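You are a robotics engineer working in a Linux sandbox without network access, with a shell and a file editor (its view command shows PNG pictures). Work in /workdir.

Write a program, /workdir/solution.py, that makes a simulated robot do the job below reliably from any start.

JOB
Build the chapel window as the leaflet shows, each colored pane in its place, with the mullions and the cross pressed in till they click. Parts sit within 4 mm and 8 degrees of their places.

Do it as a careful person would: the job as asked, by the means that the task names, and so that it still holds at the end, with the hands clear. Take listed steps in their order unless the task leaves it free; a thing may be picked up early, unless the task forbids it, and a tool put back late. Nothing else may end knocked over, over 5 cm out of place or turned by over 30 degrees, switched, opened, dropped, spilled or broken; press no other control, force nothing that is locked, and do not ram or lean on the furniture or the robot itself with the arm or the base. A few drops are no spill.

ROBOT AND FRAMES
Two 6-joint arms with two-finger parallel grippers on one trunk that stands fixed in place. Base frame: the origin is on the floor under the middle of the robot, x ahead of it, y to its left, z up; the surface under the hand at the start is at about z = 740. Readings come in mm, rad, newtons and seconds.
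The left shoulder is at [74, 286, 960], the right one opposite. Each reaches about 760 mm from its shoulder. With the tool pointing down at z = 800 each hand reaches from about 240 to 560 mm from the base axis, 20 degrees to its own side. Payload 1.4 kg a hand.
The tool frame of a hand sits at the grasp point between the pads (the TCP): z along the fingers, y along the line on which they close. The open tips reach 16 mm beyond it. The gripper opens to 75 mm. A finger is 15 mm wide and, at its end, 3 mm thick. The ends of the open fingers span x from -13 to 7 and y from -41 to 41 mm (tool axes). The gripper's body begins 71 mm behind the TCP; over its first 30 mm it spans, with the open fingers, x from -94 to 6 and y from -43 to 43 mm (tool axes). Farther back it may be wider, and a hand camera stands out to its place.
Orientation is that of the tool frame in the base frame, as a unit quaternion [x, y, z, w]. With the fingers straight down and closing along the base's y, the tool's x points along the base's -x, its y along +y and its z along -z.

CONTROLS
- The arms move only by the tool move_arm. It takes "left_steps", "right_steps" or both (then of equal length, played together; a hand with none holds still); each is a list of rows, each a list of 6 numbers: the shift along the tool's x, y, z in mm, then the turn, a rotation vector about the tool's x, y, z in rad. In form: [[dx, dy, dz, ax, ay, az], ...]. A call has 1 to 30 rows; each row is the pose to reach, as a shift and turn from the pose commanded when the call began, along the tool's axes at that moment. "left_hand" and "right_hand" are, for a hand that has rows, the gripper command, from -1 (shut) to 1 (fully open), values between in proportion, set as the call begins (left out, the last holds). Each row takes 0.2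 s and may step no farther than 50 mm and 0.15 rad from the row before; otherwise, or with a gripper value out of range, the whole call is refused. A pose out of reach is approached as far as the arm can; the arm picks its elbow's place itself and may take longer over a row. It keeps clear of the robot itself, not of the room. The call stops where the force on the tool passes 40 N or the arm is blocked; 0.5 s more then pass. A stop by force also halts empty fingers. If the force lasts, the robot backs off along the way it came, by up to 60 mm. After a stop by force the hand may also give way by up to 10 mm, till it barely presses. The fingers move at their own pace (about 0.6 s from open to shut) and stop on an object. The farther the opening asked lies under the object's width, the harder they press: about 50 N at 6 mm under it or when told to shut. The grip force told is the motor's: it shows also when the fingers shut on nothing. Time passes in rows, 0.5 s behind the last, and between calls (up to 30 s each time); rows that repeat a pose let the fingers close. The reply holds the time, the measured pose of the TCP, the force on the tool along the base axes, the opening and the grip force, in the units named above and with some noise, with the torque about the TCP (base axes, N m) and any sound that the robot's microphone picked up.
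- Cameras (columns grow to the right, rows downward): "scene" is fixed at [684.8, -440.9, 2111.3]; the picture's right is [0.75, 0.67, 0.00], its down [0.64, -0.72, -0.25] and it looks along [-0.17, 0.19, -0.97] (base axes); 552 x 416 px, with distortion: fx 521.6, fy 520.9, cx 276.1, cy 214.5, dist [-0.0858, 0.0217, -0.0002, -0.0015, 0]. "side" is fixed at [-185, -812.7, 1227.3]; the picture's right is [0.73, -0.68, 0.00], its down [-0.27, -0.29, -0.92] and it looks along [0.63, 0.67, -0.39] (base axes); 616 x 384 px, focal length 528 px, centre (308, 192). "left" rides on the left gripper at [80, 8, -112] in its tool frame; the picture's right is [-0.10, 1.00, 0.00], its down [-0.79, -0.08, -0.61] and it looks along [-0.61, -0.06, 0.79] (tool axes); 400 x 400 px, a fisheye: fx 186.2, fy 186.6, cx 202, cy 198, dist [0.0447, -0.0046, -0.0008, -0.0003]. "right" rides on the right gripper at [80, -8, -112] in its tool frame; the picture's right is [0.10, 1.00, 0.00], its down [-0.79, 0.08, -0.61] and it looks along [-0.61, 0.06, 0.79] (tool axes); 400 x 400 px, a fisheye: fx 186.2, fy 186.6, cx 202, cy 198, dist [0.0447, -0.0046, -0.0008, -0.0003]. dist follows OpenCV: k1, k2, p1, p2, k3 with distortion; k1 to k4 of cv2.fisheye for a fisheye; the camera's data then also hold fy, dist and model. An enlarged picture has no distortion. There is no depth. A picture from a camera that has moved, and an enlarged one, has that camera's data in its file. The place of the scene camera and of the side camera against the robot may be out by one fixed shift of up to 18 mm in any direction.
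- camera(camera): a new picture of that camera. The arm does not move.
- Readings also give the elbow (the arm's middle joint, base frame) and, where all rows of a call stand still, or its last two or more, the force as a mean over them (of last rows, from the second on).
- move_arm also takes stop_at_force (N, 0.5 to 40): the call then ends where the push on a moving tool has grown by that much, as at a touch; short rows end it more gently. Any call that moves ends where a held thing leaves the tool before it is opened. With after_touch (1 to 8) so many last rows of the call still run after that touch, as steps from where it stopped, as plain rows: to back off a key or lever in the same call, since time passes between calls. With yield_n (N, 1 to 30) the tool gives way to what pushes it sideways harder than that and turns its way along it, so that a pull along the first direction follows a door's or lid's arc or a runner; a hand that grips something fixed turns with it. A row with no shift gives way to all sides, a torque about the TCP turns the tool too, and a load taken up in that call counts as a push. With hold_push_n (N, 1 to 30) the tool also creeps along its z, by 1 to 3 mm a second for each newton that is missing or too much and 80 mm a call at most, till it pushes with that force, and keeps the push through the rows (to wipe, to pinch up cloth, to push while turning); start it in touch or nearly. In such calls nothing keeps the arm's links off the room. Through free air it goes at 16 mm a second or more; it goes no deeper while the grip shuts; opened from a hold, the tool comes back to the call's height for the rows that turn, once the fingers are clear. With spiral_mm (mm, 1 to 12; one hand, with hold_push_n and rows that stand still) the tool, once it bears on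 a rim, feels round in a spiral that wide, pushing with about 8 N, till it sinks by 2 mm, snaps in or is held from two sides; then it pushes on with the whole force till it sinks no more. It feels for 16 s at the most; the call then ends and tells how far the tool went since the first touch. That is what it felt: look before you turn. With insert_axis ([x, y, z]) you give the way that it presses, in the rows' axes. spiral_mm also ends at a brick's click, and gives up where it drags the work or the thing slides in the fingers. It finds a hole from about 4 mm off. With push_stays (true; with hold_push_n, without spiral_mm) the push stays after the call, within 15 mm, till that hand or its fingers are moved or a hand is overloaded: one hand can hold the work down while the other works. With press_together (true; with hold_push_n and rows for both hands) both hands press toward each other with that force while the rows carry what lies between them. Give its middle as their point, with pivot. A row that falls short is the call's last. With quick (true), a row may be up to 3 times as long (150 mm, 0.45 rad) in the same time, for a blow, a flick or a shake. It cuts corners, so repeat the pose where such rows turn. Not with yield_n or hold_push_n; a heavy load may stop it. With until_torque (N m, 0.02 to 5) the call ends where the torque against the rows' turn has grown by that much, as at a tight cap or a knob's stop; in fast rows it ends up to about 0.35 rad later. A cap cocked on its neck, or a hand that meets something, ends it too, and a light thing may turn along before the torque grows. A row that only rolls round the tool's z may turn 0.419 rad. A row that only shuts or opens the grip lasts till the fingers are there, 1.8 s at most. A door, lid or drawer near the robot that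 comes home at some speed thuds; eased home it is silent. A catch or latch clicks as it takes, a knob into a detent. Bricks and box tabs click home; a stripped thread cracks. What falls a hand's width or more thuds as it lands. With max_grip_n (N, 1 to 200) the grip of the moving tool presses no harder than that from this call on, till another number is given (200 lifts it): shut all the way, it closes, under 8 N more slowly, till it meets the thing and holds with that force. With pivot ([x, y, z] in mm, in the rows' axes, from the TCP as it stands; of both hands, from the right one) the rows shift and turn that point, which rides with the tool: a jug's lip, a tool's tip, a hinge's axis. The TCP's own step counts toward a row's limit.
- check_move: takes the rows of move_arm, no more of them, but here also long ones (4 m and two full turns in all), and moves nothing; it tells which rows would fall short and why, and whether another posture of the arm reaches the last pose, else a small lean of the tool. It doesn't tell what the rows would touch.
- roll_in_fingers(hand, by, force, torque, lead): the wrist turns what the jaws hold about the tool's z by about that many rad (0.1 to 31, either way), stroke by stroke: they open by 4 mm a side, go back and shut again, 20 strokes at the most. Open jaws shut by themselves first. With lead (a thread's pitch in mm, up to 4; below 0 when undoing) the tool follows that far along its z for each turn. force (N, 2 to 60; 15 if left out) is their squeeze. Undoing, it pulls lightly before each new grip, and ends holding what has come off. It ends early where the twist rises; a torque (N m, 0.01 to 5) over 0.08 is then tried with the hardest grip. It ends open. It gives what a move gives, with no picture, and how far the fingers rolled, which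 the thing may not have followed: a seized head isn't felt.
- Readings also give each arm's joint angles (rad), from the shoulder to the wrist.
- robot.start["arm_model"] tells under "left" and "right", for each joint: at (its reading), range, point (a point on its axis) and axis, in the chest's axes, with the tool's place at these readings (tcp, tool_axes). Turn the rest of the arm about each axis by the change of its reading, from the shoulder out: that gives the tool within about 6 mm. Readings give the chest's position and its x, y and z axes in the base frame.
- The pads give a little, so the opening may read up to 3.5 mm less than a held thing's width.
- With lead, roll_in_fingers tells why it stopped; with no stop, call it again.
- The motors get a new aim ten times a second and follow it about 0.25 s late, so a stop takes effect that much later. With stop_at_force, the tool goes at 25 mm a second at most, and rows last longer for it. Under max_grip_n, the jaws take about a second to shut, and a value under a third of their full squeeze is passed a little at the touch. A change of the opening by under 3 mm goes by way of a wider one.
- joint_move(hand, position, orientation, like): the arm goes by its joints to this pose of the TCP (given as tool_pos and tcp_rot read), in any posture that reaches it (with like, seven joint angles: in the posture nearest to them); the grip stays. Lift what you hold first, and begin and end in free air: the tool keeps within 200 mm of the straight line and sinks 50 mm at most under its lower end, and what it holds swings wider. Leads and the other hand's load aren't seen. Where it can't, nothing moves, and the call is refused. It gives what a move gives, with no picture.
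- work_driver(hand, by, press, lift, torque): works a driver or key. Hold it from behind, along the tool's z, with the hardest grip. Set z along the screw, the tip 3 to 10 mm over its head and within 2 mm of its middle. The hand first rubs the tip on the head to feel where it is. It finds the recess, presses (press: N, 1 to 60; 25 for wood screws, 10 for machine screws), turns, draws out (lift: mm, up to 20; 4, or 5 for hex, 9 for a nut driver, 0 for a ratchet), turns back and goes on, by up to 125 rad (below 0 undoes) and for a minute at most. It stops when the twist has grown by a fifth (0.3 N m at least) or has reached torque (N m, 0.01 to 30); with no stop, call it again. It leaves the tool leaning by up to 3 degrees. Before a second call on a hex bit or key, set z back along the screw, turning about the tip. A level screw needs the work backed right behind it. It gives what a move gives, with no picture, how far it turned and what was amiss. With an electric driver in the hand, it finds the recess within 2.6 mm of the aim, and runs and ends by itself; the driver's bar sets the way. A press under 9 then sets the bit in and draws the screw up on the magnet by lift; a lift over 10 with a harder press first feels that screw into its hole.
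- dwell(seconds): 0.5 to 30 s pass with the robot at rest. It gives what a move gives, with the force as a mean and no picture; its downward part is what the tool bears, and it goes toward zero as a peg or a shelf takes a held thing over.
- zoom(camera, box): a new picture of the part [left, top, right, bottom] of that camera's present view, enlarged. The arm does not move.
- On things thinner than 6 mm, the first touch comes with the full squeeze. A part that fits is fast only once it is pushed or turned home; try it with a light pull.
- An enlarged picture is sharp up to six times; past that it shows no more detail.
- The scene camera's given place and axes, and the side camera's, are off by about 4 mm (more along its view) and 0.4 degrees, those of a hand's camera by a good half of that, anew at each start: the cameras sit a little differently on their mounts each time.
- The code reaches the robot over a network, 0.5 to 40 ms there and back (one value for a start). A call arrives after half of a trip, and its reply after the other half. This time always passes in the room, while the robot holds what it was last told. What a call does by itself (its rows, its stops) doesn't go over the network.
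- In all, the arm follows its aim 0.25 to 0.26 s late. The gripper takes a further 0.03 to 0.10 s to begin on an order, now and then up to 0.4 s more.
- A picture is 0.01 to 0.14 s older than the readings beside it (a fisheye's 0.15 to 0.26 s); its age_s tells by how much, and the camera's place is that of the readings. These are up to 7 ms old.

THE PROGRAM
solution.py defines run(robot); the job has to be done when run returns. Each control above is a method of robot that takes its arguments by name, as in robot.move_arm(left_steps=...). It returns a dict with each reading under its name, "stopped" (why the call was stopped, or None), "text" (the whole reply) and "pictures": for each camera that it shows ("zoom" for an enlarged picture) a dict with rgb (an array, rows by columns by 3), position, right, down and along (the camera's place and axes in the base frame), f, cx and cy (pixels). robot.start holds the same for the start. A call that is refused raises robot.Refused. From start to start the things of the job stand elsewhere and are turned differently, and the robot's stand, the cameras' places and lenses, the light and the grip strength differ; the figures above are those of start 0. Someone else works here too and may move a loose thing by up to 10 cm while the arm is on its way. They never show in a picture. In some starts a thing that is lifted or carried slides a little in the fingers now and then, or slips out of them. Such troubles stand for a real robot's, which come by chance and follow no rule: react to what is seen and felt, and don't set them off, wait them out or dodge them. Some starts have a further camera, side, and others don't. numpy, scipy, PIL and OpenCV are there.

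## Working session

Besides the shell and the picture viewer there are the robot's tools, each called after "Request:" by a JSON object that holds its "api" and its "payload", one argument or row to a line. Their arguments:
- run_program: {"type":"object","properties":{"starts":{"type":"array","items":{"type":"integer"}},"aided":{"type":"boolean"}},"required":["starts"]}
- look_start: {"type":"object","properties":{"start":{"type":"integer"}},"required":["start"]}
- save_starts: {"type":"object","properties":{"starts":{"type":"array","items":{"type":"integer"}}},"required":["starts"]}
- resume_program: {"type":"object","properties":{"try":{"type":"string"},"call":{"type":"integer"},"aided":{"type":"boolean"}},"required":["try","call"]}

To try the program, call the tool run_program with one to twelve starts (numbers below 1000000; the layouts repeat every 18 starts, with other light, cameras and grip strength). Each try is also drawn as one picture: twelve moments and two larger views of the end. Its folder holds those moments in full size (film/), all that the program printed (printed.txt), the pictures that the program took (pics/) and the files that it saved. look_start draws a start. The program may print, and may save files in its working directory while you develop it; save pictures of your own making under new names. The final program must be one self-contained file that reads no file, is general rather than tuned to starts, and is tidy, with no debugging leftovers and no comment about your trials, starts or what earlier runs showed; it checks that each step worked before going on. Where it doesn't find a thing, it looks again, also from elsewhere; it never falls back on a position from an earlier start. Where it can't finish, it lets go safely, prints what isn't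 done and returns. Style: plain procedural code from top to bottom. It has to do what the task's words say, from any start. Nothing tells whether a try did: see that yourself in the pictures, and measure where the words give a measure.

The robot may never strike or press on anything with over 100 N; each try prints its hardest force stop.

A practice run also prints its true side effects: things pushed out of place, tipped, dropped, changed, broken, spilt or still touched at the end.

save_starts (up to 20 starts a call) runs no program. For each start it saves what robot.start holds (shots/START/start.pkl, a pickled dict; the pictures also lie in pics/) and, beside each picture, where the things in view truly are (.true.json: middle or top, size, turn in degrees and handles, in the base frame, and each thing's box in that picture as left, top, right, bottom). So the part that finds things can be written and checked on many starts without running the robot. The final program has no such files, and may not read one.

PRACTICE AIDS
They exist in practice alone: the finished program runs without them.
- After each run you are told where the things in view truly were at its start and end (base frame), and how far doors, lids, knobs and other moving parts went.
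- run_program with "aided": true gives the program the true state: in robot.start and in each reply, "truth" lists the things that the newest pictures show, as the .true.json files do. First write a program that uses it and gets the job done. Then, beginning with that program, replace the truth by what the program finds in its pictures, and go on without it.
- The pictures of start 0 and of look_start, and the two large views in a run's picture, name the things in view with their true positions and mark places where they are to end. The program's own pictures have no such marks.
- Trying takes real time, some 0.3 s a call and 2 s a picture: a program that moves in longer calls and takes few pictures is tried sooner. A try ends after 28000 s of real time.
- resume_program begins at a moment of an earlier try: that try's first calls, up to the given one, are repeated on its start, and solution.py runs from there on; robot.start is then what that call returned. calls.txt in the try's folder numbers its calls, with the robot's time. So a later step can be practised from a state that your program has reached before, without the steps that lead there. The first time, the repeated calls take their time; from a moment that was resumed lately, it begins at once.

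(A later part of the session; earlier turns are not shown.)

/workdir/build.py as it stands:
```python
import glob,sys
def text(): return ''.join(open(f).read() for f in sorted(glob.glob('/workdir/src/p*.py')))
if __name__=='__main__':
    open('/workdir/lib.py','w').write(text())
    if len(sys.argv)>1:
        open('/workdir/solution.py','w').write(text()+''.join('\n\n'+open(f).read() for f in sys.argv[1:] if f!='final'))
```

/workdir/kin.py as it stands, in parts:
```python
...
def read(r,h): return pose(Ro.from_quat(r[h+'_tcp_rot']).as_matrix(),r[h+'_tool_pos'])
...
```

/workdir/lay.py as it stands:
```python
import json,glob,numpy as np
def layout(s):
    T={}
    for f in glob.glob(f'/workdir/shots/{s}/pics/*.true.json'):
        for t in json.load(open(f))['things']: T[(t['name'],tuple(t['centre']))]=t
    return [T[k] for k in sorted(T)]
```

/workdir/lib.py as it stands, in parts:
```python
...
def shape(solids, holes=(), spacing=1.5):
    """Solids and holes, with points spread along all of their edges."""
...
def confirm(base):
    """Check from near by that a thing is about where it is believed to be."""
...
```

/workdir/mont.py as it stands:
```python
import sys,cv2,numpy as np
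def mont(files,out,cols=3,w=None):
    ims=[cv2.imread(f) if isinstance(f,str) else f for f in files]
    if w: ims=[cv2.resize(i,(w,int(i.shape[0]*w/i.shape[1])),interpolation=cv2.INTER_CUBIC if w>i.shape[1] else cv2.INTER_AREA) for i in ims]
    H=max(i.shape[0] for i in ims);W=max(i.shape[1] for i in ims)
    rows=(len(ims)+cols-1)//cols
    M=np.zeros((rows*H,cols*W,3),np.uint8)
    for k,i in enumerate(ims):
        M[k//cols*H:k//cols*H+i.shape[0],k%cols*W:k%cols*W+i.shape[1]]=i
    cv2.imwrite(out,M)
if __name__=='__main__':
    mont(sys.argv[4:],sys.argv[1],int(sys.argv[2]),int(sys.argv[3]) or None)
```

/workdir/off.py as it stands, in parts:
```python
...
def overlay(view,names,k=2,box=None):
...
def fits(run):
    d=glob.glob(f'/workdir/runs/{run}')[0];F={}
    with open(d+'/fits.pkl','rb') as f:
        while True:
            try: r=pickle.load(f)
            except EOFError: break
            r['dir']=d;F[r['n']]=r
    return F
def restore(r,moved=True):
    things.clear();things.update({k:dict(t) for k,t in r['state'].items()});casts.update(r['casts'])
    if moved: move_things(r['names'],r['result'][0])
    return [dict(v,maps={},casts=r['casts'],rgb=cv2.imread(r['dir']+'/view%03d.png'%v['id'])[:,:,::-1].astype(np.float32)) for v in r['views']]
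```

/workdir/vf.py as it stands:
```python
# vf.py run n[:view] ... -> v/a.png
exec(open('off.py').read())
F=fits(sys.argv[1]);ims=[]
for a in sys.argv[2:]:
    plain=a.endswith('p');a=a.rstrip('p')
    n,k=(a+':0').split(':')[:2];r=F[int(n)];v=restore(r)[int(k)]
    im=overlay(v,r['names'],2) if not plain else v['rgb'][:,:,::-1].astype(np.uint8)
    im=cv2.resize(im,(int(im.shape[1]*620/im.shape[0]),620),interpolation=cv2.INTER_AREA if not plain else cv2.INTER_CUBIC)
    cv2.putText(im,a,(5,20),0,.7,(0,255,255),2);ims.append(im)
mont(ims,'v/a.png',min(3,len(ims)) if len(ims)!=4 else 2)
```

Request:
{"api": "run_program", "payload": {
  "starts": [18,21,24,28],
  "aided": true
}}

```text
start 18: the program ran to its end; ended at 1304 s after 604 calls; force stops 0; side effects: none; picture: runs/028_start18/film.png
truly, at the start (base frame, mm): window plinth middle [483.0, -50.0, 752.0], turned -91.0 degrees; flameless tea light middle [377.0, -8.0, 758.0], turned 123.0 degrees; flameless tea light middle [332.0, 138.0, 758.0], turned -82.0 degrees; green pane middle [354.0, -466.0, 766.0], turned -89.0 degrees; red pane middle [280.0, -317.0, 766.0], turned -89.0 degrees; green pane middle [422.0, -389.0, 766.0], turned -89.0 degrees; blue pane middle [284.0, -467.0, 766.0], turned -89.0 degrees; yellow pane middle [420.0, -314.0, 766.0], turned -89.0 degrees; blue pane middle [350.0, -316.0, 766.0], turned -89.0 degrees; purple pane middle [424.0, -464.0, 766.0], turned -89.0 degrees; white pane middle [352.0, -391.0, 766.0], turned -89.0 degrees; purple pane middle [282.0, -392.0, 766.0], turned -89.0 degrees; window gable middle [287.0, -115.0, 775.0], turned 79.0 degrees; grooved mullion middle [592.0, 304.0, 820.0], turned -107.0 degrees; grooved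 mullion middle [575.0, 250.0, 820.0], turned -107.0 degrees; grooved mullion middle [558.0, 197.0, 820.0], turned -107.0 degrees
truly, at the end (base frame, mm): window plinth middle [452.0, -53.0, 752.0], turned -90.0 degrees; flameless tea light middle [481.0, -103.0, 776.0], turned 94.0 degrees; flameless tea light middle [482.0, -3.0, 776.0], turned -74.0 degrees; green pane middle [425.0, 12.0, 784.0], turned -89.0 degrees; red pane middle [280.0, -317.0, 766.0], turned -89.0 degrees; green pane middle [425.0, 11.0, 824.0], turned -89.0 degrees; blue pane middle [284.0, -467.0, 766.0], turned -89.0 degrees; yellow pane middle [420.0, -314.0, 766.0], turned -89.0 degrees; blue pane middle [350.0, -316.0, 766.0], turned -89.0 degrees; purple pane middle [424.0, -464.0, 766.0], turned -89.0 degrees; white pane middle [352.0, -391.0, 766.0], turned -89.0 degrees; purple pane middle [282.0, -392.0, 766.0], turned -89.0 degrees; window gable middle [287.0, -115.0, 775.0], turned 79.0 degrees; grooved mullion middle [424.0, -149.0, 824.0], turned -90.0 degrees; grooved mullion middle [326.0, -573.0, 749.0], turned 133.0 degrees; grooved mullion middle [424.0, -21.0, 823.0], turned -91.0 degrees
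Not finished: the right arm stopped: out of reach

start 21: the program ran to its end; ended at 1434 s after 678 calls; force stops 0; side effects: none; picture: runs/028_start21/film.png
truly, at the start (base frame, mm): window plinth middle [521.0, 147.0, 752.0], turned -91.0 degrees; flameless tea light middle [461.0, 605.0, 758.0], turned -124.0 degrees; flameless tea light middle [509.0, 505.0, 758.0], turned -60.0 degrees; green pane middle [503.0, -261.0, 766.0], turned -80.0 degrees; red pane middle [408.0, -125.0, 766.0], turned -80.0 degrees; green pane middle [559.0, -175.0, 766.0], turned -80.0 degrees; blue pane middle [435.0, -273.0, 766.0], turned -80.0 degrees; yellow pane middle [546.0, -101.0, 766.0], turned -80.0 degrees; blue pane middle [477.0, -113.0, 766.0], turned -80.0 degrees; purple pane middle [572.0, -249.0, 766.0], turned -80.0 degrees; white pane middle [490.0, -187.0, 766.0], turned -80.0 degrees; purple pane middle [421.0, -199.0, 766.0], turned -80.0 degrees; window gable middle [375.0, 142.0, 775.0], turned 76.0 degrees; grooved mullion middle [615.0, 512.0, 820.0], turned -93.0 degrees; grooved mullion middle [611.0, 456.0, 820.0], turned -93.0 degrees; grooved mullion middle [608.0, 400.0, 820.0], turned -93.0 degrees
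truly, at the end (base frame, mm): window plinth middle [517.0, 147.0, 752.0], turned -92.0 degrees; flameless tea light middle [547.0, 196.0, 776.0], turned 164.0 degrees; flameless tea light middle [545.0, 96.0, 776.0], turned -91.0 degrees; green pane middle [487.0, 84.0, 784.0], turned -92.0 degrees; red pane middle [489.0, 147.0, 784.0], turned -92.0 degrees; green pane middle [491.0, 211.0, 784.0], turned 88.0 degrees; blue pane middle [509.0, 230.0, 792.0], turned -81.0 degrees; yellow pane middle [546.0, -102.0, 766.0], turned -80.0 degrees; blue pane middle [491.0, 211.0, 824.0], turned -91.0 degrees; purple pane middle [573.0, -249.0, 766.0], turned -80.0 degrees; white pane middle [491.0, -188.0, 766.0], turned -80.0 degrees; purple pane middle [422.0, -200.0, 766.0], turned -80.0 degrees; window gable middle [375.0, 142.0, 775.0], turned 76.0 degrees; grooved mullion middle [486.0, 52.0, 824.0], turned -93.0 degrees; grooved mullion middle [488.0, 116.0, 824.0], turned -93.0 degrees; grooved mullion middle [490.0, 180.0, 824.0], turned -90.0 degrees
Not finished: a catch is open

start 24: the program ran to its end; ended at 1857 s after 868 calls; force stops 0; side effects: none; picture: runs/028_start24/film.png
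truly, at the start (base frame, mm): window plinth middle [548.0, 161.0, 752.0], turned -91.0 degrees; flameless tea light middle [388.0, 329.0, 758.0], turned 70.0 degrees; flameless tea light middle [678.0, 419.0, 758.0], turned 106.0 degrees; green pane middle [522.0, -287.0, 766.0], turned -88.0 degrees; red pane middle [447.0, -139.0, 766.0], turned -88.0 degrees; green pane middle [590.0, -210.0, 766.0], turned -88.0 degrees; blue pane middle [452.0, -289.0, 766.0], turned -88.0 degrees; yellow pane middle [587.0, -135.0, 766.0], turned -88.0 degrees; blue pane middle [517.0, -137.0, 766.0], turned -88.0 degrees; purple pane middle [592.0, -285.0, 766.0], turned -88.0 degrees; white pane middle [520.0, -212.0, 766.0], turned -88.0 degrees; purple pane middle [450.0, -214.0, 766.0], turned -88.0 degrees; window gable middle [413.0, 153.0, 775.0], turned -107.0 degrees; grooved mullion middle [603.0, 502.0, 820.0], turned -97.0 degrees; grooved mullion middle [596.0, 446.0, 820.0], turned -97.0 degrees; grooved mullion middle [588.0, 391.0, 820.0], turned -97.0 degrees
truly, at the end (base frame, mm): window plinth middle [547.0, 157.0, 752.0], turned -90.0 degrees; flameless tea light middle [577.0, 208.0, 776.0], turned 40.0 degrees; flameless tea light middle [577.0, 108.0, 776.0], turned 15.0 degrees; green pane middle [520.0, 222.0, 784.0], turned -90.0 degrees; red pane middle [520.0, 157.0, 784.0], turned -91.0 degrees; green pane middle [519.0, 94.0, 784.0], turned -90.0 degrees; blue pane middle [519.0, 94.0, 824.0], turned -91.0 degrees; yellow pane middle [519.0, 157.0, 824.0], turned 89.0 degrees; blue pane middle [520.0, 220.0, 824.0], turned -91.0 degrees; purple pane middle [591.0, -285.0, 766.0], turned -88.0 degrees; white pane middle [519.0, -213.0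, 766.0], turned -88.0 degrees; purple pane middle [520.0, 220.0, 864.0], turned -91.0 degrees; window gable middle [413.0, 153.0, 775.0], turned -107.0 degrees; grooved mullion middle [519.0, 126.0, 823.0], turned -91.0 degrees; grooved mullion middle [520.0, 57.0, 824.0], turned -90.0 degrees; grooved mullion middle [520.0, 189.0, 823.0], turned 89.0 degrees
Not finished: a catch is open

start 28: the program ran to its end; ended at 1204 s after 523 calls; force stops 0; side effects: none; picture: runs/028_start28/film.png
truly, at the start (base frame, mm): window plinth middle [501.0, 122.0, 752.0], turned -24.0 degrees; flameless tea light middle [658.0, 465.0, 758.0], turned 74.0 degrees; flameless tea light middle [391.0, 382.0, 758.0], turned -161.0 degrees; green pane middle [517.0, -257.0, 766.0], turned -86.0 degrees; red pane middle [436.0, -113.0, 766.0], turned -86.0 degrees; green pane middle [581.0, -177.0, 766.0], turned -86.0 degrees; blue pane middle [447.0, -262.0, 766.0], turned -86.0 degrees; yellow pane middle [576.0, -102.0, 766.0], turned -86.0 degrees; blue pane middle [506.0, -108.0, 766.0], turned -86.0 degrees; purple pane middle [587.0, -252.0, 766.0], turned -86.0 degrees; white pane middle [511.0, -182.0, 766.0], turned -86.0 degrees; purple pane middle [442.0, -188.0, 766.0], turned -86.0 degrees; window gable middle [308.0, 21.0, 775.0], turned -78.0 degrees; grooved mullion middle [531.0, 468.0, 820.0], turned -84.0 degrees; grooved mullion middle [537.0, 412.0, 820.0], turned -84.0 degrees; grooved mullion middle [542.0, 356.0, 820.0], turned -84.0 degrees
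truly, at the end (base frame, mm): window plinth middle [501.0, 122.0, 752.0], turned -24.0 degrees; flameless tea light middle [558.0, 130.0, 776.0], turned 51.0 degrees; flameless tea light middle [466.0, 170.0, 776.0], turned 175.0 degrees; green pane middle [432.0, 123.0, 784.0], turned -24.0 degrees; red pane middle [480.0, 86.0, 766.0], turned 64.0 degrees; green pane middle [581.0, -177.0, 766.0], turned -86.0 degrees; blue pane middle [447.0, -262.0, 766.0], turned -86.0 degrees; yellow pane middle [576.0, -102.0, 766.0], turned -86.0 degrees; blue pane middle [506.0, -108.0, 766.0], turned -86.0 degrees; purple pane middle [587.0, -252.0, 766.0], turned -86.0 degrees; white pane middle [512.0, -182.0, 766.0], turned -86.0 degrees; purple pane middle [442.0, -188.0, 766.0], turned -86.0 degrees; window gable middle [308.0, 21.0, 775.0], turned -78.0 degrees; grooved mullion middle [519.0, 84.0, 823.0], turned 156.0 degrees; grooved mullion middle [460.0, 110.0, 823.0], turned 157.0 degrees; grooved mullion middle [402.0, 135.0, 823.0], turned 156.0 degrees
Not finished: no hand can take a red pane to its place
```

```bash
cd /workdir; cat > lg.sh <<'EOF'
#!/bin/bash
# lg.sh run [from_call to_call] : short log
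f=runs/$1/dev.txt
if [ -z "$2" ]; then grep -E "=====|PUT|TROUBLE|!!|END|Error|seated.*False|confirm.*False" $f | sed -E 's/ move_arm//; s/ None$//; s/; the commanded pose is now the measured one//' | cut -c1-130
else awk -v a=$2 -v b=$3 '{n=substr($1,2)+0; if(n>=a&&n<=b)print}' $f | grep -v "   truth" | cut -c1-${4:-170}; fi
EOF
chmod +x lg.sh; ./lg.sh 028_start18
```

```text
[35 110s] ===== light 1 light -> plinth right 38 tilt 24 cost 0.04
[63 174s] PUT light 1 latched 0
[63 175s] ===== light 2 light -> plinth right 38 tilt 24 cost 0.03
[88 227s] PUT light 2 latched 0
[88 227s] ===== mullion 1 mullion -> plinth left 16 tilt 24 cost 0.12
[112 291s]    !! snap
[116 298s] PUT mullion 1 latched 1
[116 298s] ===== mullion 2 mullion -> plinth left 16 tilt 32 cost 0.21
[137 355s]    !! snap
[141 362s] PUT mullion 2 latched 2
[141 362s] ===== mullion 3 mullion -> plinth left 16 tilt 48 cost 0.46
[169 434s]    !! snap
[173 441s] PUT mullion 3 latched 3
[173 441s] ===== mullion 4 mullion -> plinth left 16 tilt 64 cost 0.75
[215 551s]    !! snap
[219 560s] PUT mullion 4 latched 4
[219 560s] ===== pane 4 green pane -> plinth right 56 tilt 40 cost 0.31
[259 667s] seated pane 4 False
[259 667s] TROUBLE pane 4 does not sit in its place | missing pane 4 [(None, 25.0), (None, 65.8)]
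[270 692s] ===== pane 2 green pane -> plinth right 56 tilt 32 cost 0.36
[284 724s]    !! pop, pop
[301 763s] PUT pane 2 latched 2
[301 763s] ===== mullion 1 mullion -> plinth right 16 tilt 40 cost 0.31
[313 793s]    !! snap
[320 807s] ===== mullion 2 mullion -> plinth right 16 tilt 24 cost 0.04
[321 810s]    !! pop
[329 824s]    !! snap
[333 835s]    !! right hand out of reach, approached as far as the arm can row 1 (row 1: the arm can't take that pose from this po
[333 835s] TROUBLE the right arm stopped: out of reach | missing None [(None, 25.0), (None, 25.2)]
[338 843s]    !! pop
[338 843s] ===== mullion 3 mullion -> plinth right 16 tilt 24 cost 0.03
[349 870s]    !! right hand out of reach, approached as far as the arm can row 1 (row 1: the arm can't take that pose from this po
[349 870s] TROUBLE the right arm stopped: out of reach | missing None [(None, 25.0), (None, 25.2)]
[354 877s]    !! pop
[354 877s] ===== mullion 4 mullion -> plinth right 16 tilt 24 cost 0.03
[367 901s]    !! right hand out of reach, approached as far as the arm can row 1 (row 1: the arm can't take that pose from this po
[367 901s] TROUBLE the right arm stopped: out of reach | missing None [(None, 25.0), (None, 25.2)]
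[372 907s]    !! pop
[372 907s] ===== mullion 1 mullion -> plinth left 18 tilt 32 cost 0.35
[381 933s]    !! snap
[388 949s] ===== mullion 3 mullion -> plinth right 18 tilt 24 cost 0.23
[397 975s]    !! snap
[400 989s]    !! pop, pop
[402 992s] TROUBLE the plinth is not where it was | missing plinth [(None, 27.1), ('mullion 3', 17.1)]
[417 1063s]    !! thud stopped in row 21 (right hand): the held thing left the tool
[417 1064s] TROUBLE the right arm stopped: stopped in row 21 (right hand): the held thing left the tool | missing None [(None, 27.
[430 1088s] confirm mullion 3 False [698. 594. 740.] 40
[434 1095s] confirm mullion 3 False [692. 654. 740.] 35
[441 1116s] confirm mullion 3 False [ 233. -246.  740.] 165
[445 1127s] ===== mullion 1 mullion -> plinth right 18 tilt 32 cost 0.38
[454 1146s]    !! snap
[458 1153s] ===== mullion 2 mullion -> plinth right 18 tilt 24 cost 0.18
[467 1173s]    !! pop
[479 1210s]    !! snap
[482 1218s]    !! right hand out of reach, approached as far as the arm can row 1 (row 1: the arm can't take that pose from this p
[482 1218s] TROUBLE the right arm stopped: out of reach | missing None [(None, 27.1), (None, 26.9)]
[487 1225s]    !! pop
[487 1225s] ===== mullion 1 mullion -> plinth left 16 tilt 24 cost 0.53
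[505 1265s]    !! snap
[506 1268s]    !! pop
[509 1273s] ===== mullion 1 mullion -> plinth right 16 tilt 32 cost 0.69
[520 1302s]    !! snap
[524 1308s] ===== mullion 2 mullion -> plinth left 18 tilt 32 cost 0.44
[543 1353s]    !! pop
[564 1420s]    !! snap
[567 1427s]    !! pop
[570 1434s] PUT mullion 2 latched 0
[570 1434s] ===== mullion 1 mullion -> plinth left 18 tilt 24 cost 0.68
[579 1450s]    !! snap
[583 1462s]    !! pop
[586 1469s] ===== mullion 2 mullion -> plinth right 16 tilt 24 cost 0.53
[596 1496s]    !! snap
[600 1507s]    !! right hand out of reach, approached as far as the arm can row 1 (row 1: the arm can't take that pose from this p
[604 1519s] END latched 1 filled 4 t 1304.4
```

View /workdir/runs/028_start18/film.png

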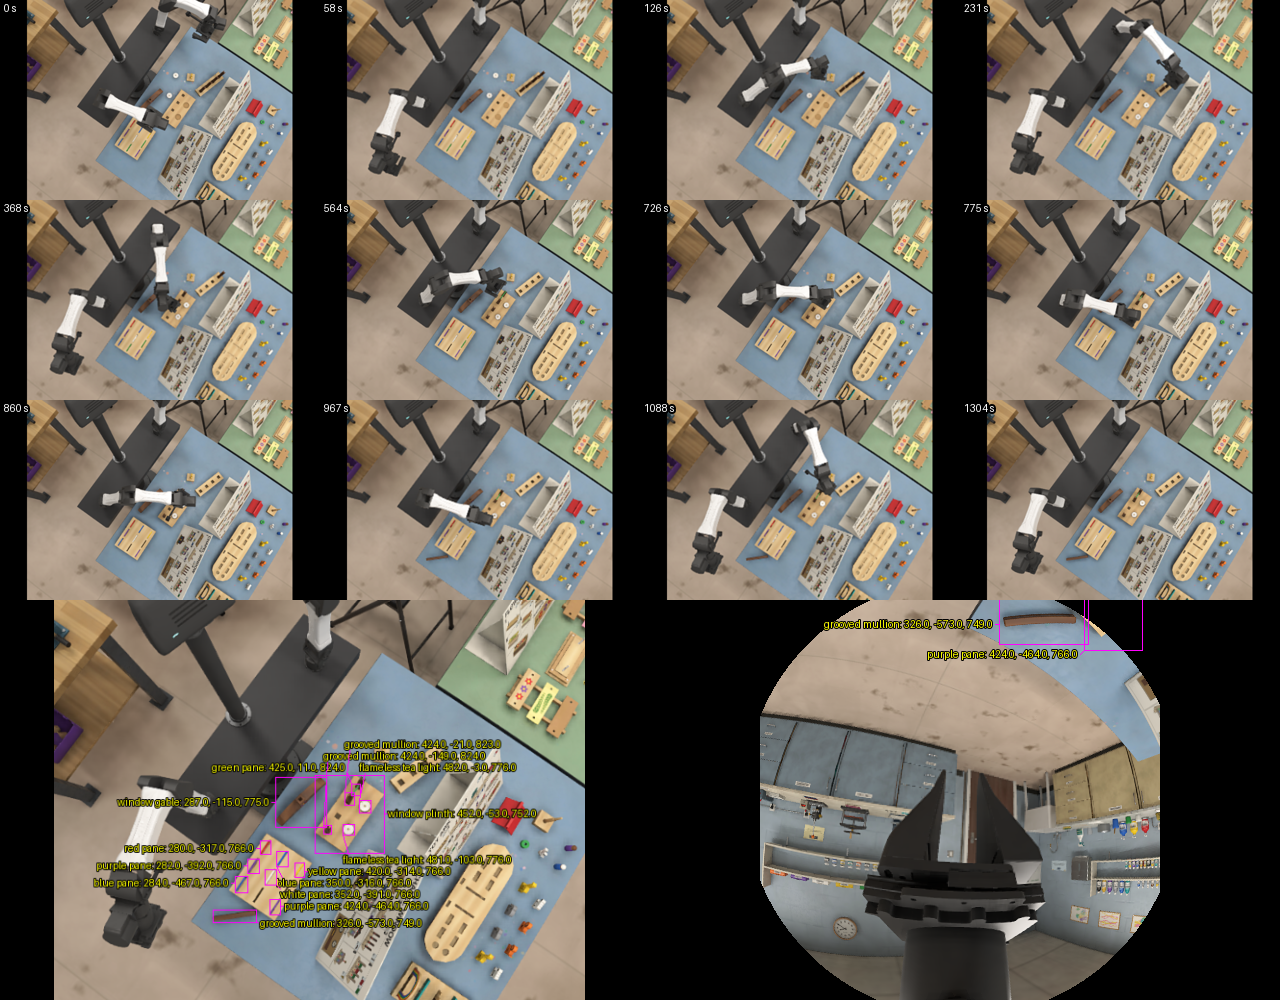

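```bash
cd /workdir && ./lg.sh 028_start18 173 300 210; grep -m1 "out of reach" runs/028_start18/dev.txt
```

```text
[173 441s]   fit#66 mullion 3 2 found 0.97 move [-0.2  0.1  0.5] [0.  0.4 0.2]
[173 441s] seated mullion 3 True
[173 441s] PUT mullion 3 latched 3
[173 441s] ===== mullion 4 mullion -> plinth left 16 tilt 64 cost 0.75
[175 447s]   fit#67 mullion rack 1 found 0.98 move [-2.2 -0.6 -4.9] [ 0.3  0.4 -0.2]
[175 447s]   fit#68 mullion 4 1 found 0.99 move [0.1 0.  0.1] [0.4 0.9 0.1]
[177 449s]     settle (2.5, 0.03) (-2.5 -0.2 -3.6|0.4) (-0.3 -0.1 -0.5|0.2)
[180 455s]     settle (1.0, 0.02) (-1.1 -0.1 -1.4|0.4) (-0.2 -0.1 -0.3|0.2)
[181 457s] closed 15.5 [ 0.18 -0.    0.08]
[183 462s]   fit#69 mullion 4 1 found 0.94 move [-0.7 -0.   0.8] [ 0.3 -1.   0. ]
[183 462s]   fit#70 mullion 4 1 found 0.96 move [-2.1  0.6  0.8] [ 0.  -1.7  0.2]
[187 476s]   fit#71 mullion 4 2 found 0.97 move [-0.3  0.   1.1] [-0.   0.2 -0. ]
[187 476s]   fit#72 plinth 2 found 0.94 move [ 0.6 -3.6  6.4] [-0.9 -0.3  0.1]
[190 484s]   fit#73 mullion 4 2 found 0.98 move [-0.1  0.   0.4] [-0.  -0.1  0. ]
[190 484s]   fit#74 plinth 2 found 0.95 move [-2.5 -2.5 -0.2] [-0.2  0.2 -0.2]
[193 493s]     settle (0.7, 0.015) (1.6 -2.2 2.2|0.7) (1.5 -2.2 2.0|0.7) (0.6 -0.7 1.3|0.5)
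[193 493s] over [2.1 1.5 3.8] tilt 0.5 F[-0.2  0.9 -1.1]
[194 495s] dip 0.8 [1.3 1.  0.8] tilt 0.4 F[-1.6  4.7  2.3]
[194 495s] over [1.3 1.  0.8] tilt 0.4 F[-1.6  4.7  2.3]
[195 498s] dip 2.0 [1.3 0.7 0.5] tilt 0.5 F[0.2 0.2 2.9]
[198 503s]   fit#75 mullion 4 2 found 0.97 move [ 0.1 -0.1  0.1] [-0.1  0.1 -0.1]
[198 504s]   fit#76 plinth 2 found 0.94 move [ 2.3  3.2 -0.8] [0.1 0.1 0.3]
[205 522s]     settle (0.7, 0.015) (-1.8 1.0 -1.0|0.5) (1.1 -1.2 1.1|0.5) (-0.6 1.0 -0.6|0.3) (1.4 -2.8 1.3|0.7) (-0.7 1.0 -0.8|0.3) (-0.5 0.7 -0.4|0.3) (-0.4 0.6 -0.3|0.3)
[205 522s] over [0.9 0.4 2.2] tilt 0.2 F[-1.3  1.6 -0.2]
[206 525s] dip 0.8 [-0.1 -0.1  0.4] tilt 0.4 F[-3.4  5.5  0.5]
[206 525s] over [-0.1 -0.1  0.4] tilt 0.4 F[-3.4  5.5  0.5]
[207 528s] dip 2.0 [-0.2 -0.2 -0.7] tilt 0.4 F[-2.1  2.8  1.4]
[210 534s]   fit#77 mullion 4 2 found 0.97 move [-0.  -0.  -0.1] [-0.2 -0.1 -0.3]
[210 535s]   fit#78 plinth 2 found 0.96 move [-1.5 -1.1  0.9] [-0.  -0.1 -0.1]
[212 541s]     settle (0.7, 0.015) (0.2 1.3 0.2|0.6) (0.2 0.5 0.2|0.5)
[212 541s] over [1.  1.1 2.7] tilt 0.5 F[ 1.9 -2.1 -0.6]
[213 544s] dip 0.8 [-0.9 -0.1 -6.8] tilt 1.0 F[ 2.5 -3.6 -0.3]
[215 551s]    !! move_arm snap None
[215 551s] pressed [ -0.2   2.3 -16.1] tilt 0.5 F[ 1.2 -1.1  4. ] [ 1.2 -1.1  4. ] 4 of 4
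[215 551s] let go [ -0.2   2.3 -16.1] tilt 0.5 F[ 1.2 -1.1  4. ]
[218 558s]   fit#79 plinth 1 found 0.93 move [ 1.4  1.2 -0.2] [ 0.1 -0.   0.1]
[219 560s]   fit#80 mullion 4 2 found 0.96 move [-0.5  0.1  0.4] [-0.1 -0.  -0.1]
[219 560s] seated mullion 4 True
[219 560s] PUT mullion 4 latched 4
[219 560s] ===== pane 4 green pane -> plinth right 56 tilt 40 cost 0.31
[224 576s]   fit#81 pane rack 1 found 0.88 move [ 0.4 -3.5  1.4] [-0.7 -0.1  0.1]
[224 577s]   fit#82 pane 4 1 found 0.91 move [-0.1 -0.   0.1] [0.2 0.5 0.1]
[225 578s]     settle (2.5, 0.03) (-0.3 0.6 -2.3|0.5)
[227 582s]     settle (1.0, 0.02) (0.1 0.9 -0.4|0.3)
[228 584s] closed 55.4 [0.04 0.   0.41]
[230 589s]   fit#83 pane 4 1 found 1.00 move [ 2.8 -0.2  2.6] [-0.6 -3.3 -0.2]
[234 601s]   fit#84 pane 4 2 found 0.96 move [-3.8  0.1  0.7] [ 0.6 -4.3  1.2]
[234 602s]   fit#85 plinth 2 found 0.96 move [ 1.6  1.3 -2.7] [ 0.2  0.3 -0.3]
[237 608s]   fit#86 pane 4 2 found 0.96 move [-0.  -0.7 -0. ] [ 1.4 -0.3  2.1]
[237 608s]   fit#87 plinth 2 found 0.97 move [-0.5  0.7  1. ] [-0.1  0.   0. ]
[240 616s]     settle (0.7, 0.015) (-1.2 -0.8 -1.1|0.3) (-0.3 -1.0 -0.6|0.3) (-0.3 -0.4 -0.7|0.2)
[240 616s] let go [ 0.4 -0.3  3.3] tilt 0.2 F[ 0.  -0.3 -0.4]
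[243 621s]   fit#88 plinth 1 found 0.85 move [ 1.9 -0.5  0.4] [ 0.1 -0.1 -0.1]
[244 623s]   fit#89 pane 4 2 found 0.00 move [ 0.4 -0.   0.5] [ 0.   0.3 -0. ]
[244 623s]   fit#90 pane 4 2 found 0.00 move [ 0.4 -0.   1.6] [ 0.5  0.1 -0.3]
[249 639s]   fit#91 plinth 1 found 0.88 move [-2.8  0.8 -3.8] [ 0.3  0.3 -0.3]
[250 641s]   fit#92 pane 4 2 found 0.00 move [-0.3  0.  -1.6] [-0.1 -0.2  0. ]
[250 641s]   fit#93 pane 4 2 found 0.00 move [-0.1  0.  -2.9] [-0.  -0.2  0. ]
[252 647s]   fit#94 plinth 1 found 0.90 move [ 1.4 -0.5  0.8] [-0.  -0.2 -0.1]
[253 648s]   fit#95 pane 4 2 found 0.00 move [ 0.1 -0.   0.1] [ 0.3 -0.  -0.2]
[253 649s]   fit#96 pane 4 2 found 0.00 move [ 0.  -0.   0.5] [ 2.   0.  -0.4]
[258 665s]   fit#97 plinth 1 found 0.85 move [-2.6 -1.9 -1.2] [-0.1  0.2 -0.2]
[259 666s]   fit#98 pane 4 2 found 0.00 move [ 0.1 -0.   0.5] [-0.1  0.1  0. ]
[259 667s]   fit#99 pane 4 2 found 0.00 move [-0.   0.   0.6] [-0.4  0.2  0.1]
[259 667s] seated pane 4 False
[259 667s] TROUBLE pane 4 does not sit in its place | missing pane 4 [(None, 25.0), (None, 65.8)]
[270 692s]   fit#100 plinth 1 found 0.31 move [ 9.1 -3.6  0.2] [ 0.  -0.1 -2.2]
[270 692s]   fit#101 plinth 1 found 0.93 move [ 9.2 -4.  -0.1] [ 0.3 -0.2 -2.1]
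[270 692s] confirm plinth True [474. -63. 740.] -92
[270 692s] ===== pane 2 green pane -> plinth right 56 tilt 32 cost 0.36
[272 698s]   fit#102 pane rack 1 found 0.89 move [0.4 0.3 0.8] [-0.6 -0.2  1. ]
[272 698s]   fit#103 pane 2 1 found 1.00 move [ 0.1 -0.   0.1] [-0.1  0.2  0.4]
[273 700s]     settle (2.5, 0.03) (-0.5 0.9 -0.4|0.4)
[280 710s]     settle (1.0, 0.02) (-3.3 1.1 -2.5|0.8) (2.5 -1.0 2.6|0.9) (-1.3 0.4 -1.2|0.3) (1.0 -0.4 1.1|0.4) (-0.7 0.1 -1.6|0.3) (-0.5 -0.7 -0.6|0.4)
[281 712s] closed 55.7 [ 0.56 -0.    0.24]
[283 716s]   fit#104 pane 2 1 found 0.97 move [-0.9 -0.3  0.8] [ 0.1 -0.1  0.2]
[284 724s]    !! move_arm pop, pop None
[286 726s]   fit#105 pane 2 2 found 0.96 move [-1.9  0.3  0.8] [-0.  -1.5 -0.3]
[286 726s]   fit#106 plinth 2 found 0.95 move [-0.2 -2.5 -1.4] [-0.1  0.4 -0.5]
[289 732s]   fit#107 pane 2 2 found 0.96 move [-0.2  0.   0. ] [-0.  -0.4  0. ]
[289 733s]   fit#108 plinth 2 found 0.95 move [-1.   1.8 -0.2] [0. 0. 0.]
[291 737s]     settle (0.7, 0.015) (1.3 -0.9 2.1|0.4) (0.2 0.3 1.7|0.3)
[291 737s] let go [-0.3  0.2  5.7] tilt 0.1 F[-1.6 -0.9 -1.3]
[294 743s]   fit#109 plinth 1 found 0.80 move [1.3 0.8 0.3] [ 0.1 -0.1  0. ]
[295 744s]   fit#110 pane 2 2 found 0.00 move [ 0.3 -0.   0.3] [ 0.1  0.2 -0.1]
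[295 744s]   fit#111 pane 2 2 found 0.45 move [-0.2  0.   0.2] [0.6 0.9 0.4]
[300 762s]   fit#112 plinth 1 found 0.76 move [-3.7 -0.9 -1.6] [-0.1  0.3  0.1]
[333 835s]    !! right hand out of reach, approached as far as the arm can row 1 (row 1: the arm can't take that pose from this posture; short by 0.0 mm and 0.122 rad)
```

```bash
cd /workdir && python3 vf.py 028_start18 89:0 89:1 92:0 92:1 95:1 98:1
```

```text
(no output)
```

View /workdir/v/a.png

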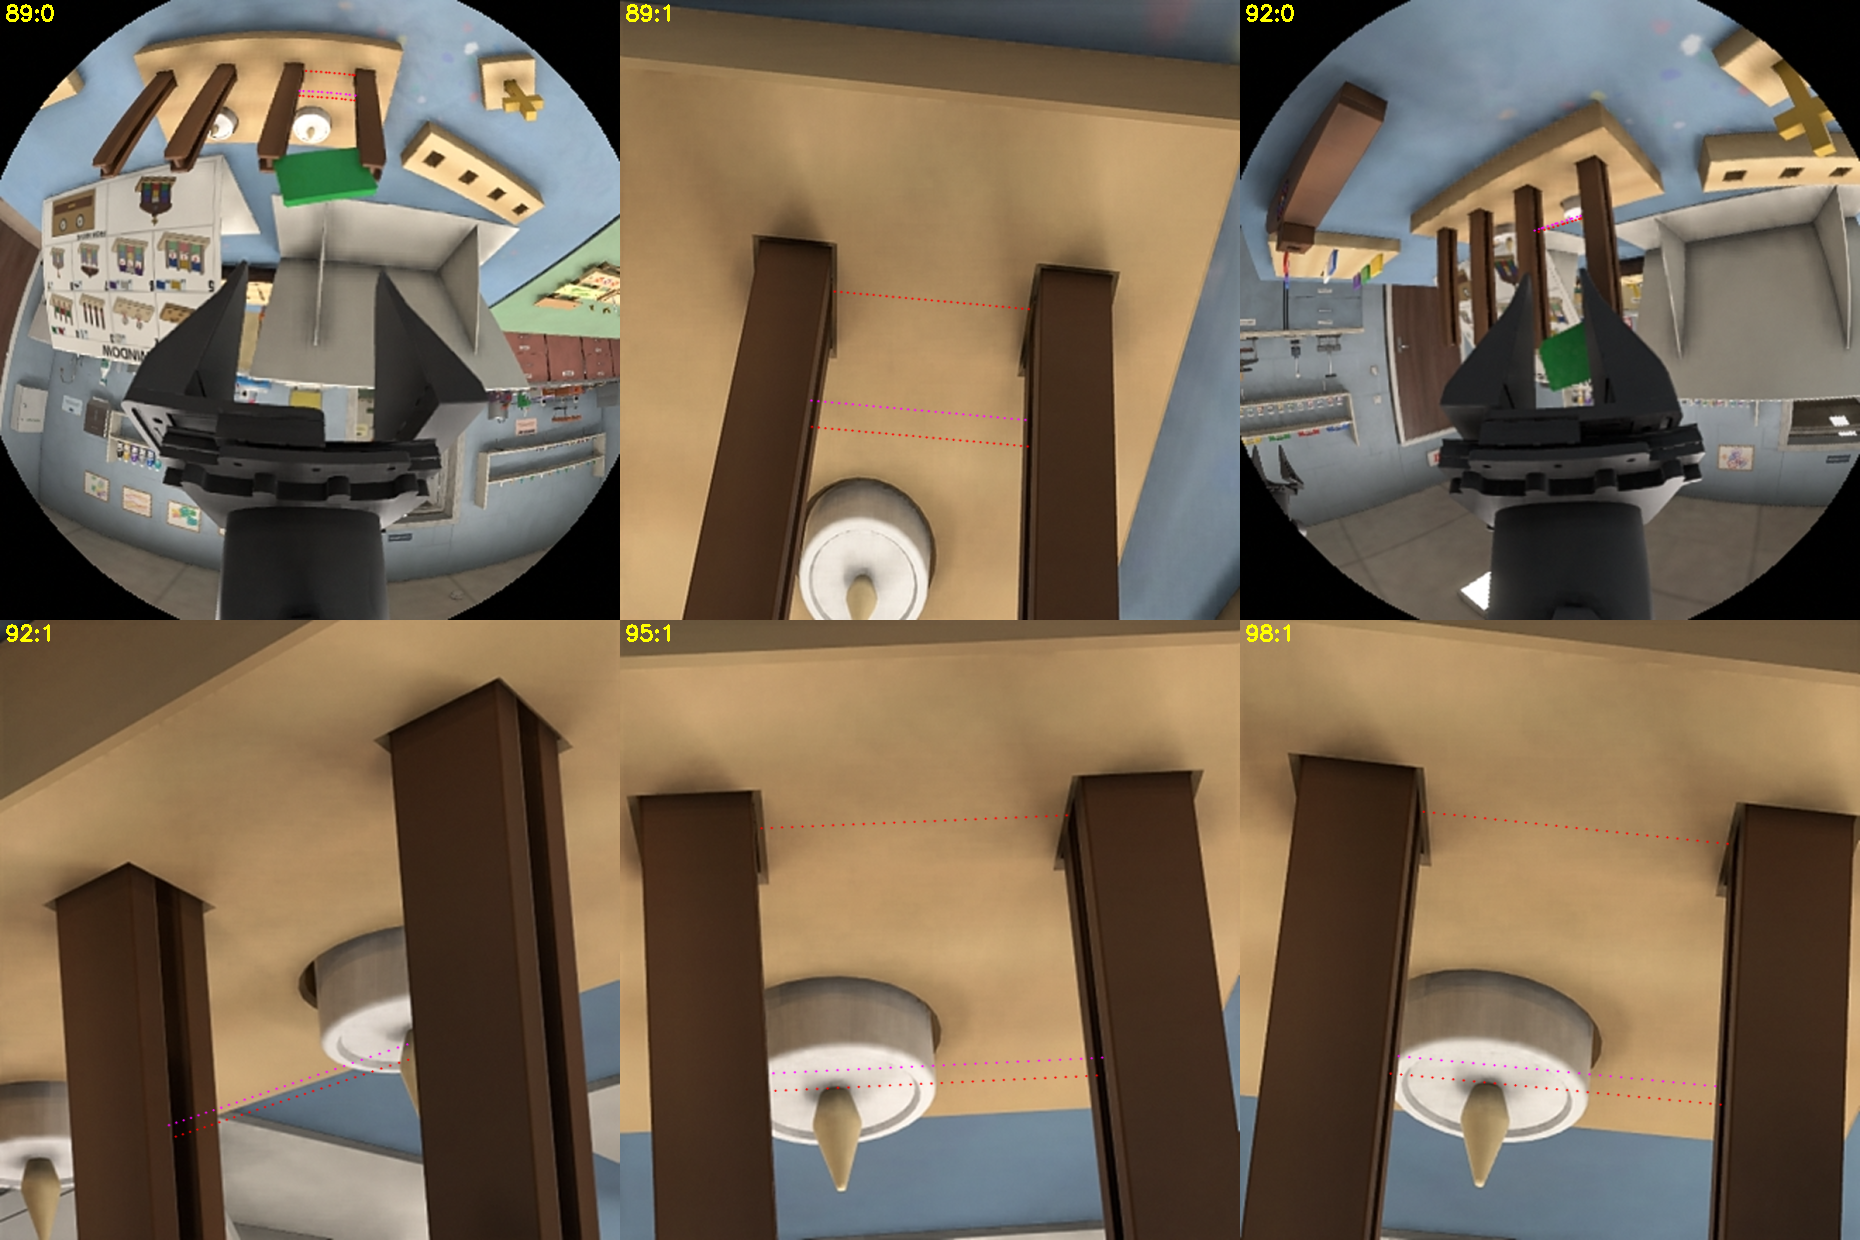

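```bash
cd /workdir && cat > vz.py <<'EOF'
# vz.py run n:view[:x0,y0,x1,y1][p] ... crop + overlay of plinth group and fit names
exec(open('off.py').read())
F=fits(sys.argv[1]);ims=[]
for a in sys.argv[2:]:
    plain=a.endswith('p');parts=a.rstrip('p').split(':');r=F[int(parts[0])];v=restore(r)[int(parts[1])]
    k=4 if v['fisheye'] else 2
    im=overlay(v,r['names'],k) if not plain else cv2.resize(v['rgb'][:,:,::-1].astype(np.uint8),None,fx=k,fy=k,interpolation=cv2.INTER_CUBIC)
    if len(parts)>2:
        b=[int(float(x)*im.shape[0]) for x in parts[2].split(',')];im=im[b[1]:b[3],b[0]:b[2]]
    im=cv2.resize(im,(int(im.shape[1]*620/im.shape[0]),620),interpolation=cv2.INTER_CUBIC)
    cv2.putText(im,a,(5,20),0,.6,(0,255,255),2);ims.append(im)
mont(ims,'v/a.png',min(3,len(ims)) if len(ims)!=4 else 2)
EOF
python3 vz.py 028_start18 86:1 87:1 88:0:.4,.15,.7,.45p 84:1 85:1 86:0
```

```text
(no output)
```

View /workdir/v/a.png

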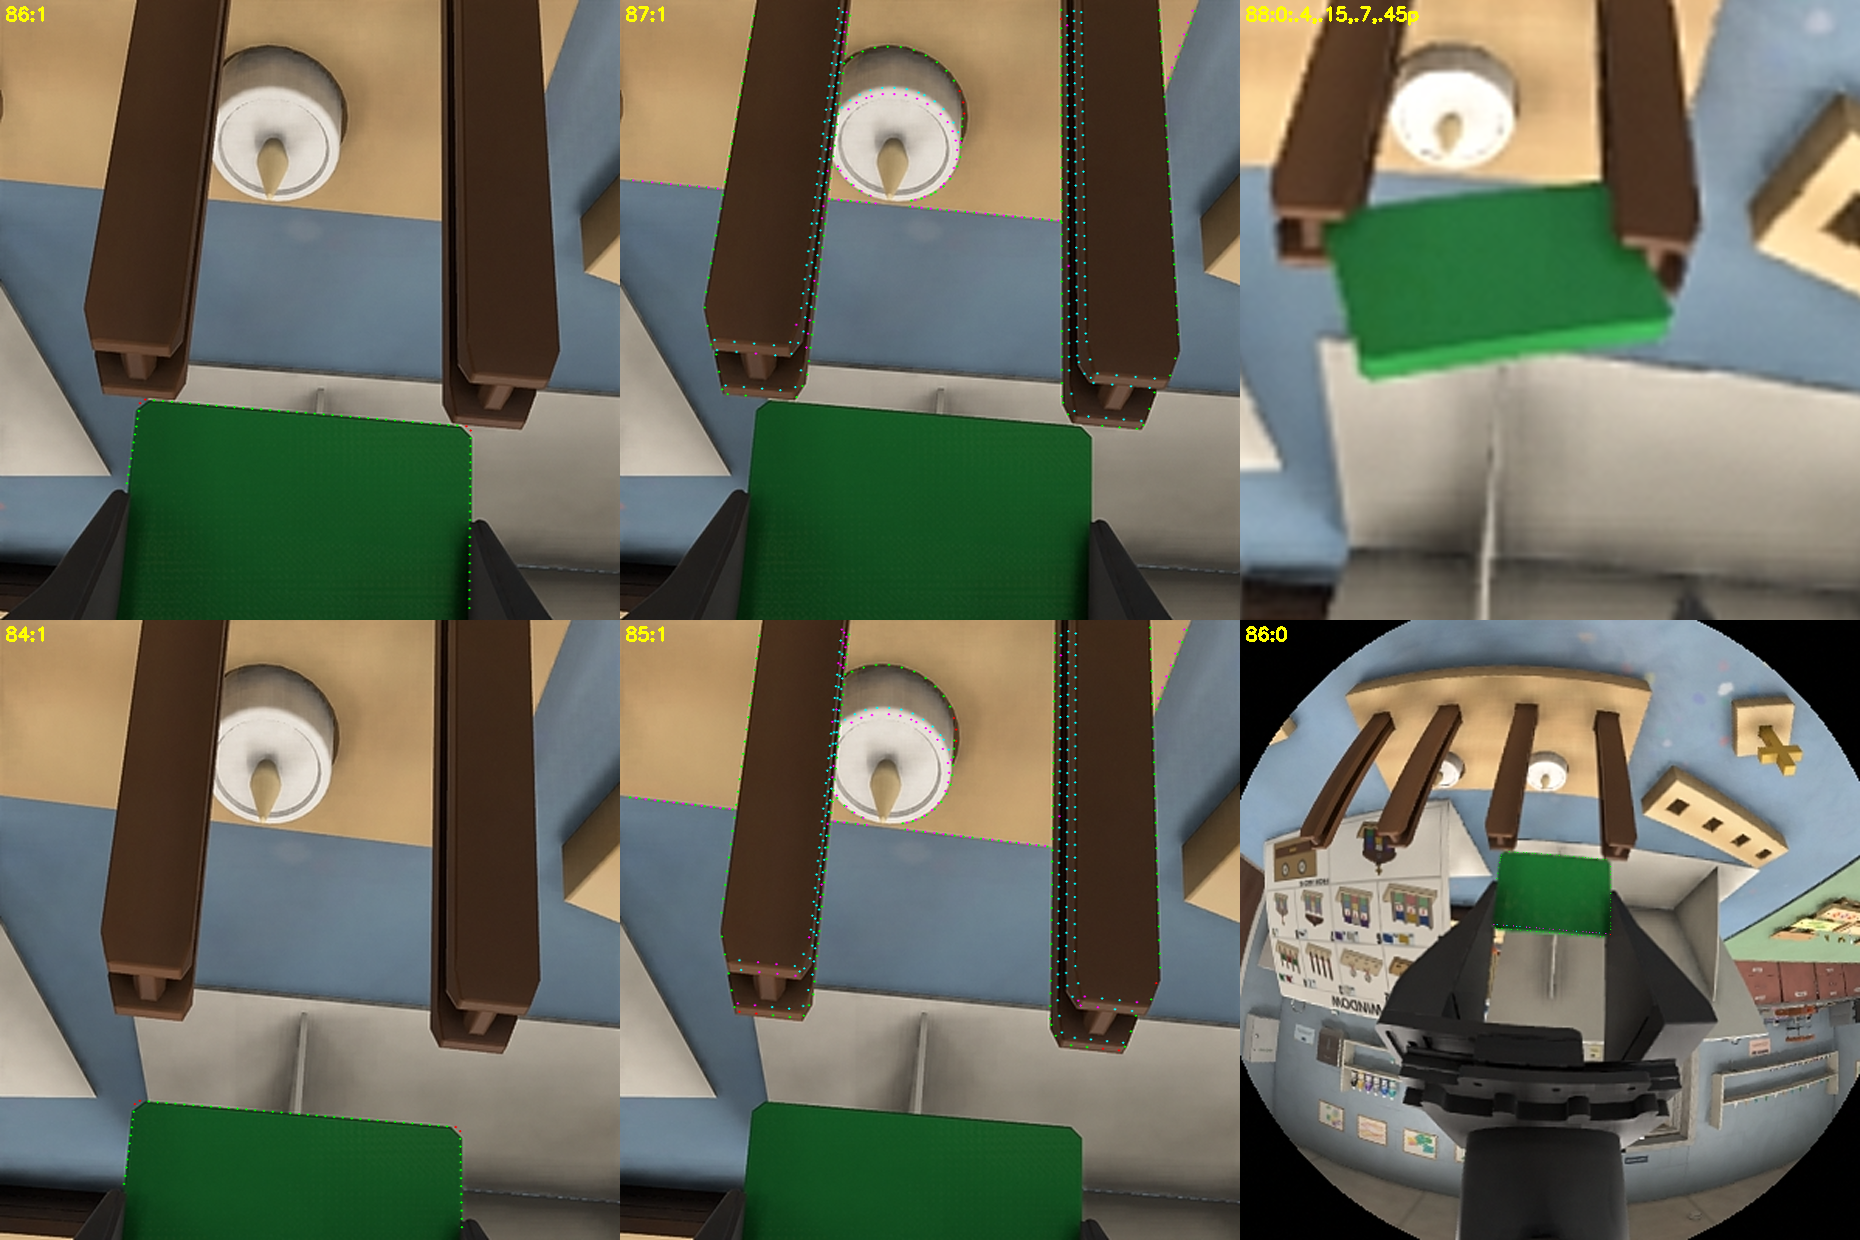

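```bash
cd /workdir && ./lg.sh 028_start21 | grep -v "snap$" | cut -c1-110; echo; ./lg.sh 028_start18 329 338 200
```

```text
[33 100s] ===== light 1 light -> plinth left 38 tilt 24 cost 0.03
[63 172s] PUT light 1 latched 0
[63 172s] ===== light 2 light -> plinth left 38 tilt 24 cost 0.04
[91 239s] PUT light 2 latched 0
[91 239s] ===== mullion 1 mullion -> plinth left 16 tilt 32 cost 0.30
[120 316s] PUT mullion 1 latched 1
[120 316s] ===== mullion 2 mullion -> plinth left 16 tilt 40 cost 0.31
[154 401s] PUT mullion 2 latched 2
[154 401s] ===== mullion 3 mullion -> plinth left 16 tilt 40 cost 0.39
[183 479s] PUT mullion 3 latched 3
[183 479s] ===== mullion 4 mullion -> plinth left 16 tilt 48 cost 0.47
[218 565s] PUT mullion 4 latched 4
[219 572s] ===== pane 2 green pane -> [308. -77.] right 56 tilt 24 cost 1.57
[245 640s] PUT pane 2 latched 4
[245 640s] ===== pane 2 green pane -> plinth left 56 tilt 24 cost 0.03
[274 714s] PUT pane 2 latched 4
[274 714s] ===== pane 9 red pane -> plinth left 56 tilt 48 cost 0.54
[291 754s]    !! thud
[294 759s] PUT pane 9 latched 4
[294 759s] ===== pane 4 green pane -> plinth right 56 tilt 56 cost 0.70
[317 815s]    !! pop, thud
[320 820s] PUT pane 4 latched 3
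[320 820s] ===== mullion 3 mullion -> plinth left 18 tilt 32 cost 0.41
[337 863s] ===== mullion 4 mullion -> plinth right 16 tilt 48 cost 0.45
[355 904s] ===== pane 6 blue pane -> plinth left 56 tilt 56 cost 0.66
[397 1003s] seated pane 6 False
[397 1003s] TROUBLE pane 6 does not sit in its place | missing pane 6 [(None, 65.6), (None, 24.7)]
[409 1038s] ===== pane 7 blue pane -> [392. -32.] right 56 tilt 24 cost 2.07
[433 1108s] PUT pane 7 latched 4
[433 1108s] ===== pane 7 blue pane -> plinth left 56 tilt 24 cost 0.03
[447 1158s]    !! pop
[468 1207s] seated pane 7 False
[468 1207s] TROUBLE pane 7 does not sit in its place | missing pane 7 [(None, 65.4), (None, 65.5)]
[479 1233s] ===== mullion 3 mullion -> plinth left 16 tilt 24 cost 0.53
[495 1267s] ===== mullion 4 mullion -> plinth left 16 tilt 24 cost 0.66
[510 1302s] ===== mullion 2 mullion -> plinth left 18 tilt 32 cost 0.47
[527 1342s] ===== mullion 1 mullion -> plinth left 16 tilt 24 cost 0.53
[532 1356s]    !! pop, pop
[538 1379s]    !! pop
[550 1419s] ===== mullion 3 mullion -> plinth right 16 tilt 64 cost 0.73
[566 1462s]    !! pop
[575 1494s] ===== mullion 4 mullion -> plinth left 18 tilt 32 cost 0.73
[595 1551s]    !! pop
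[601 1575s] ===== mullion 2 mullion -> plinth left 16 tilt 24 cost 0.53
[625 1656s] ===== mullion 1 mullion -> plinth left 18 tilt 24 cost 0.92
[630 1675s]    !! pop
[652 1722s]    !! pop
[659 1744s] TROUBLE a catch is open | missing None [(None, 27.3), (None, 25.2)]
[663 1748s] TROUBLE a catch is open | missing None [(None, 27.3), (None, 25.2)]
[667 1752s] TROUBLE a catch is open | missing None [(None, 27.3), (None, 25.2)]
[671 1755s] TROUBLE a catch is open | missing None [(None, 27.3), (None, 25.2)]
[678 1767s] END latched 0 filled 9 t 1434.3

[329 824s]    !! move_arm snap None
[329 824s] closed 15.0 [-0.19  0.   -0.52]
[332 832s] pressed  [0.5 1.2 8.2] 3 of 4
[332 832s] let go 
[333 835s]    !! right hand out of reach, approached as far as the arm can row 1 (row 1: the arm can't take that pose from this posture; short by 0.0 mm and 0.122 rad)
[333 835s] TROUBLE the right arm stopped: out of reach | missing None [(None, 25.0), (None, 25.2)]
[338 843s]    !! move_arm pop None
[338 843s] ===== mullion 3 mullion -> plinth right 16 tilt 24 cost 0.03
```

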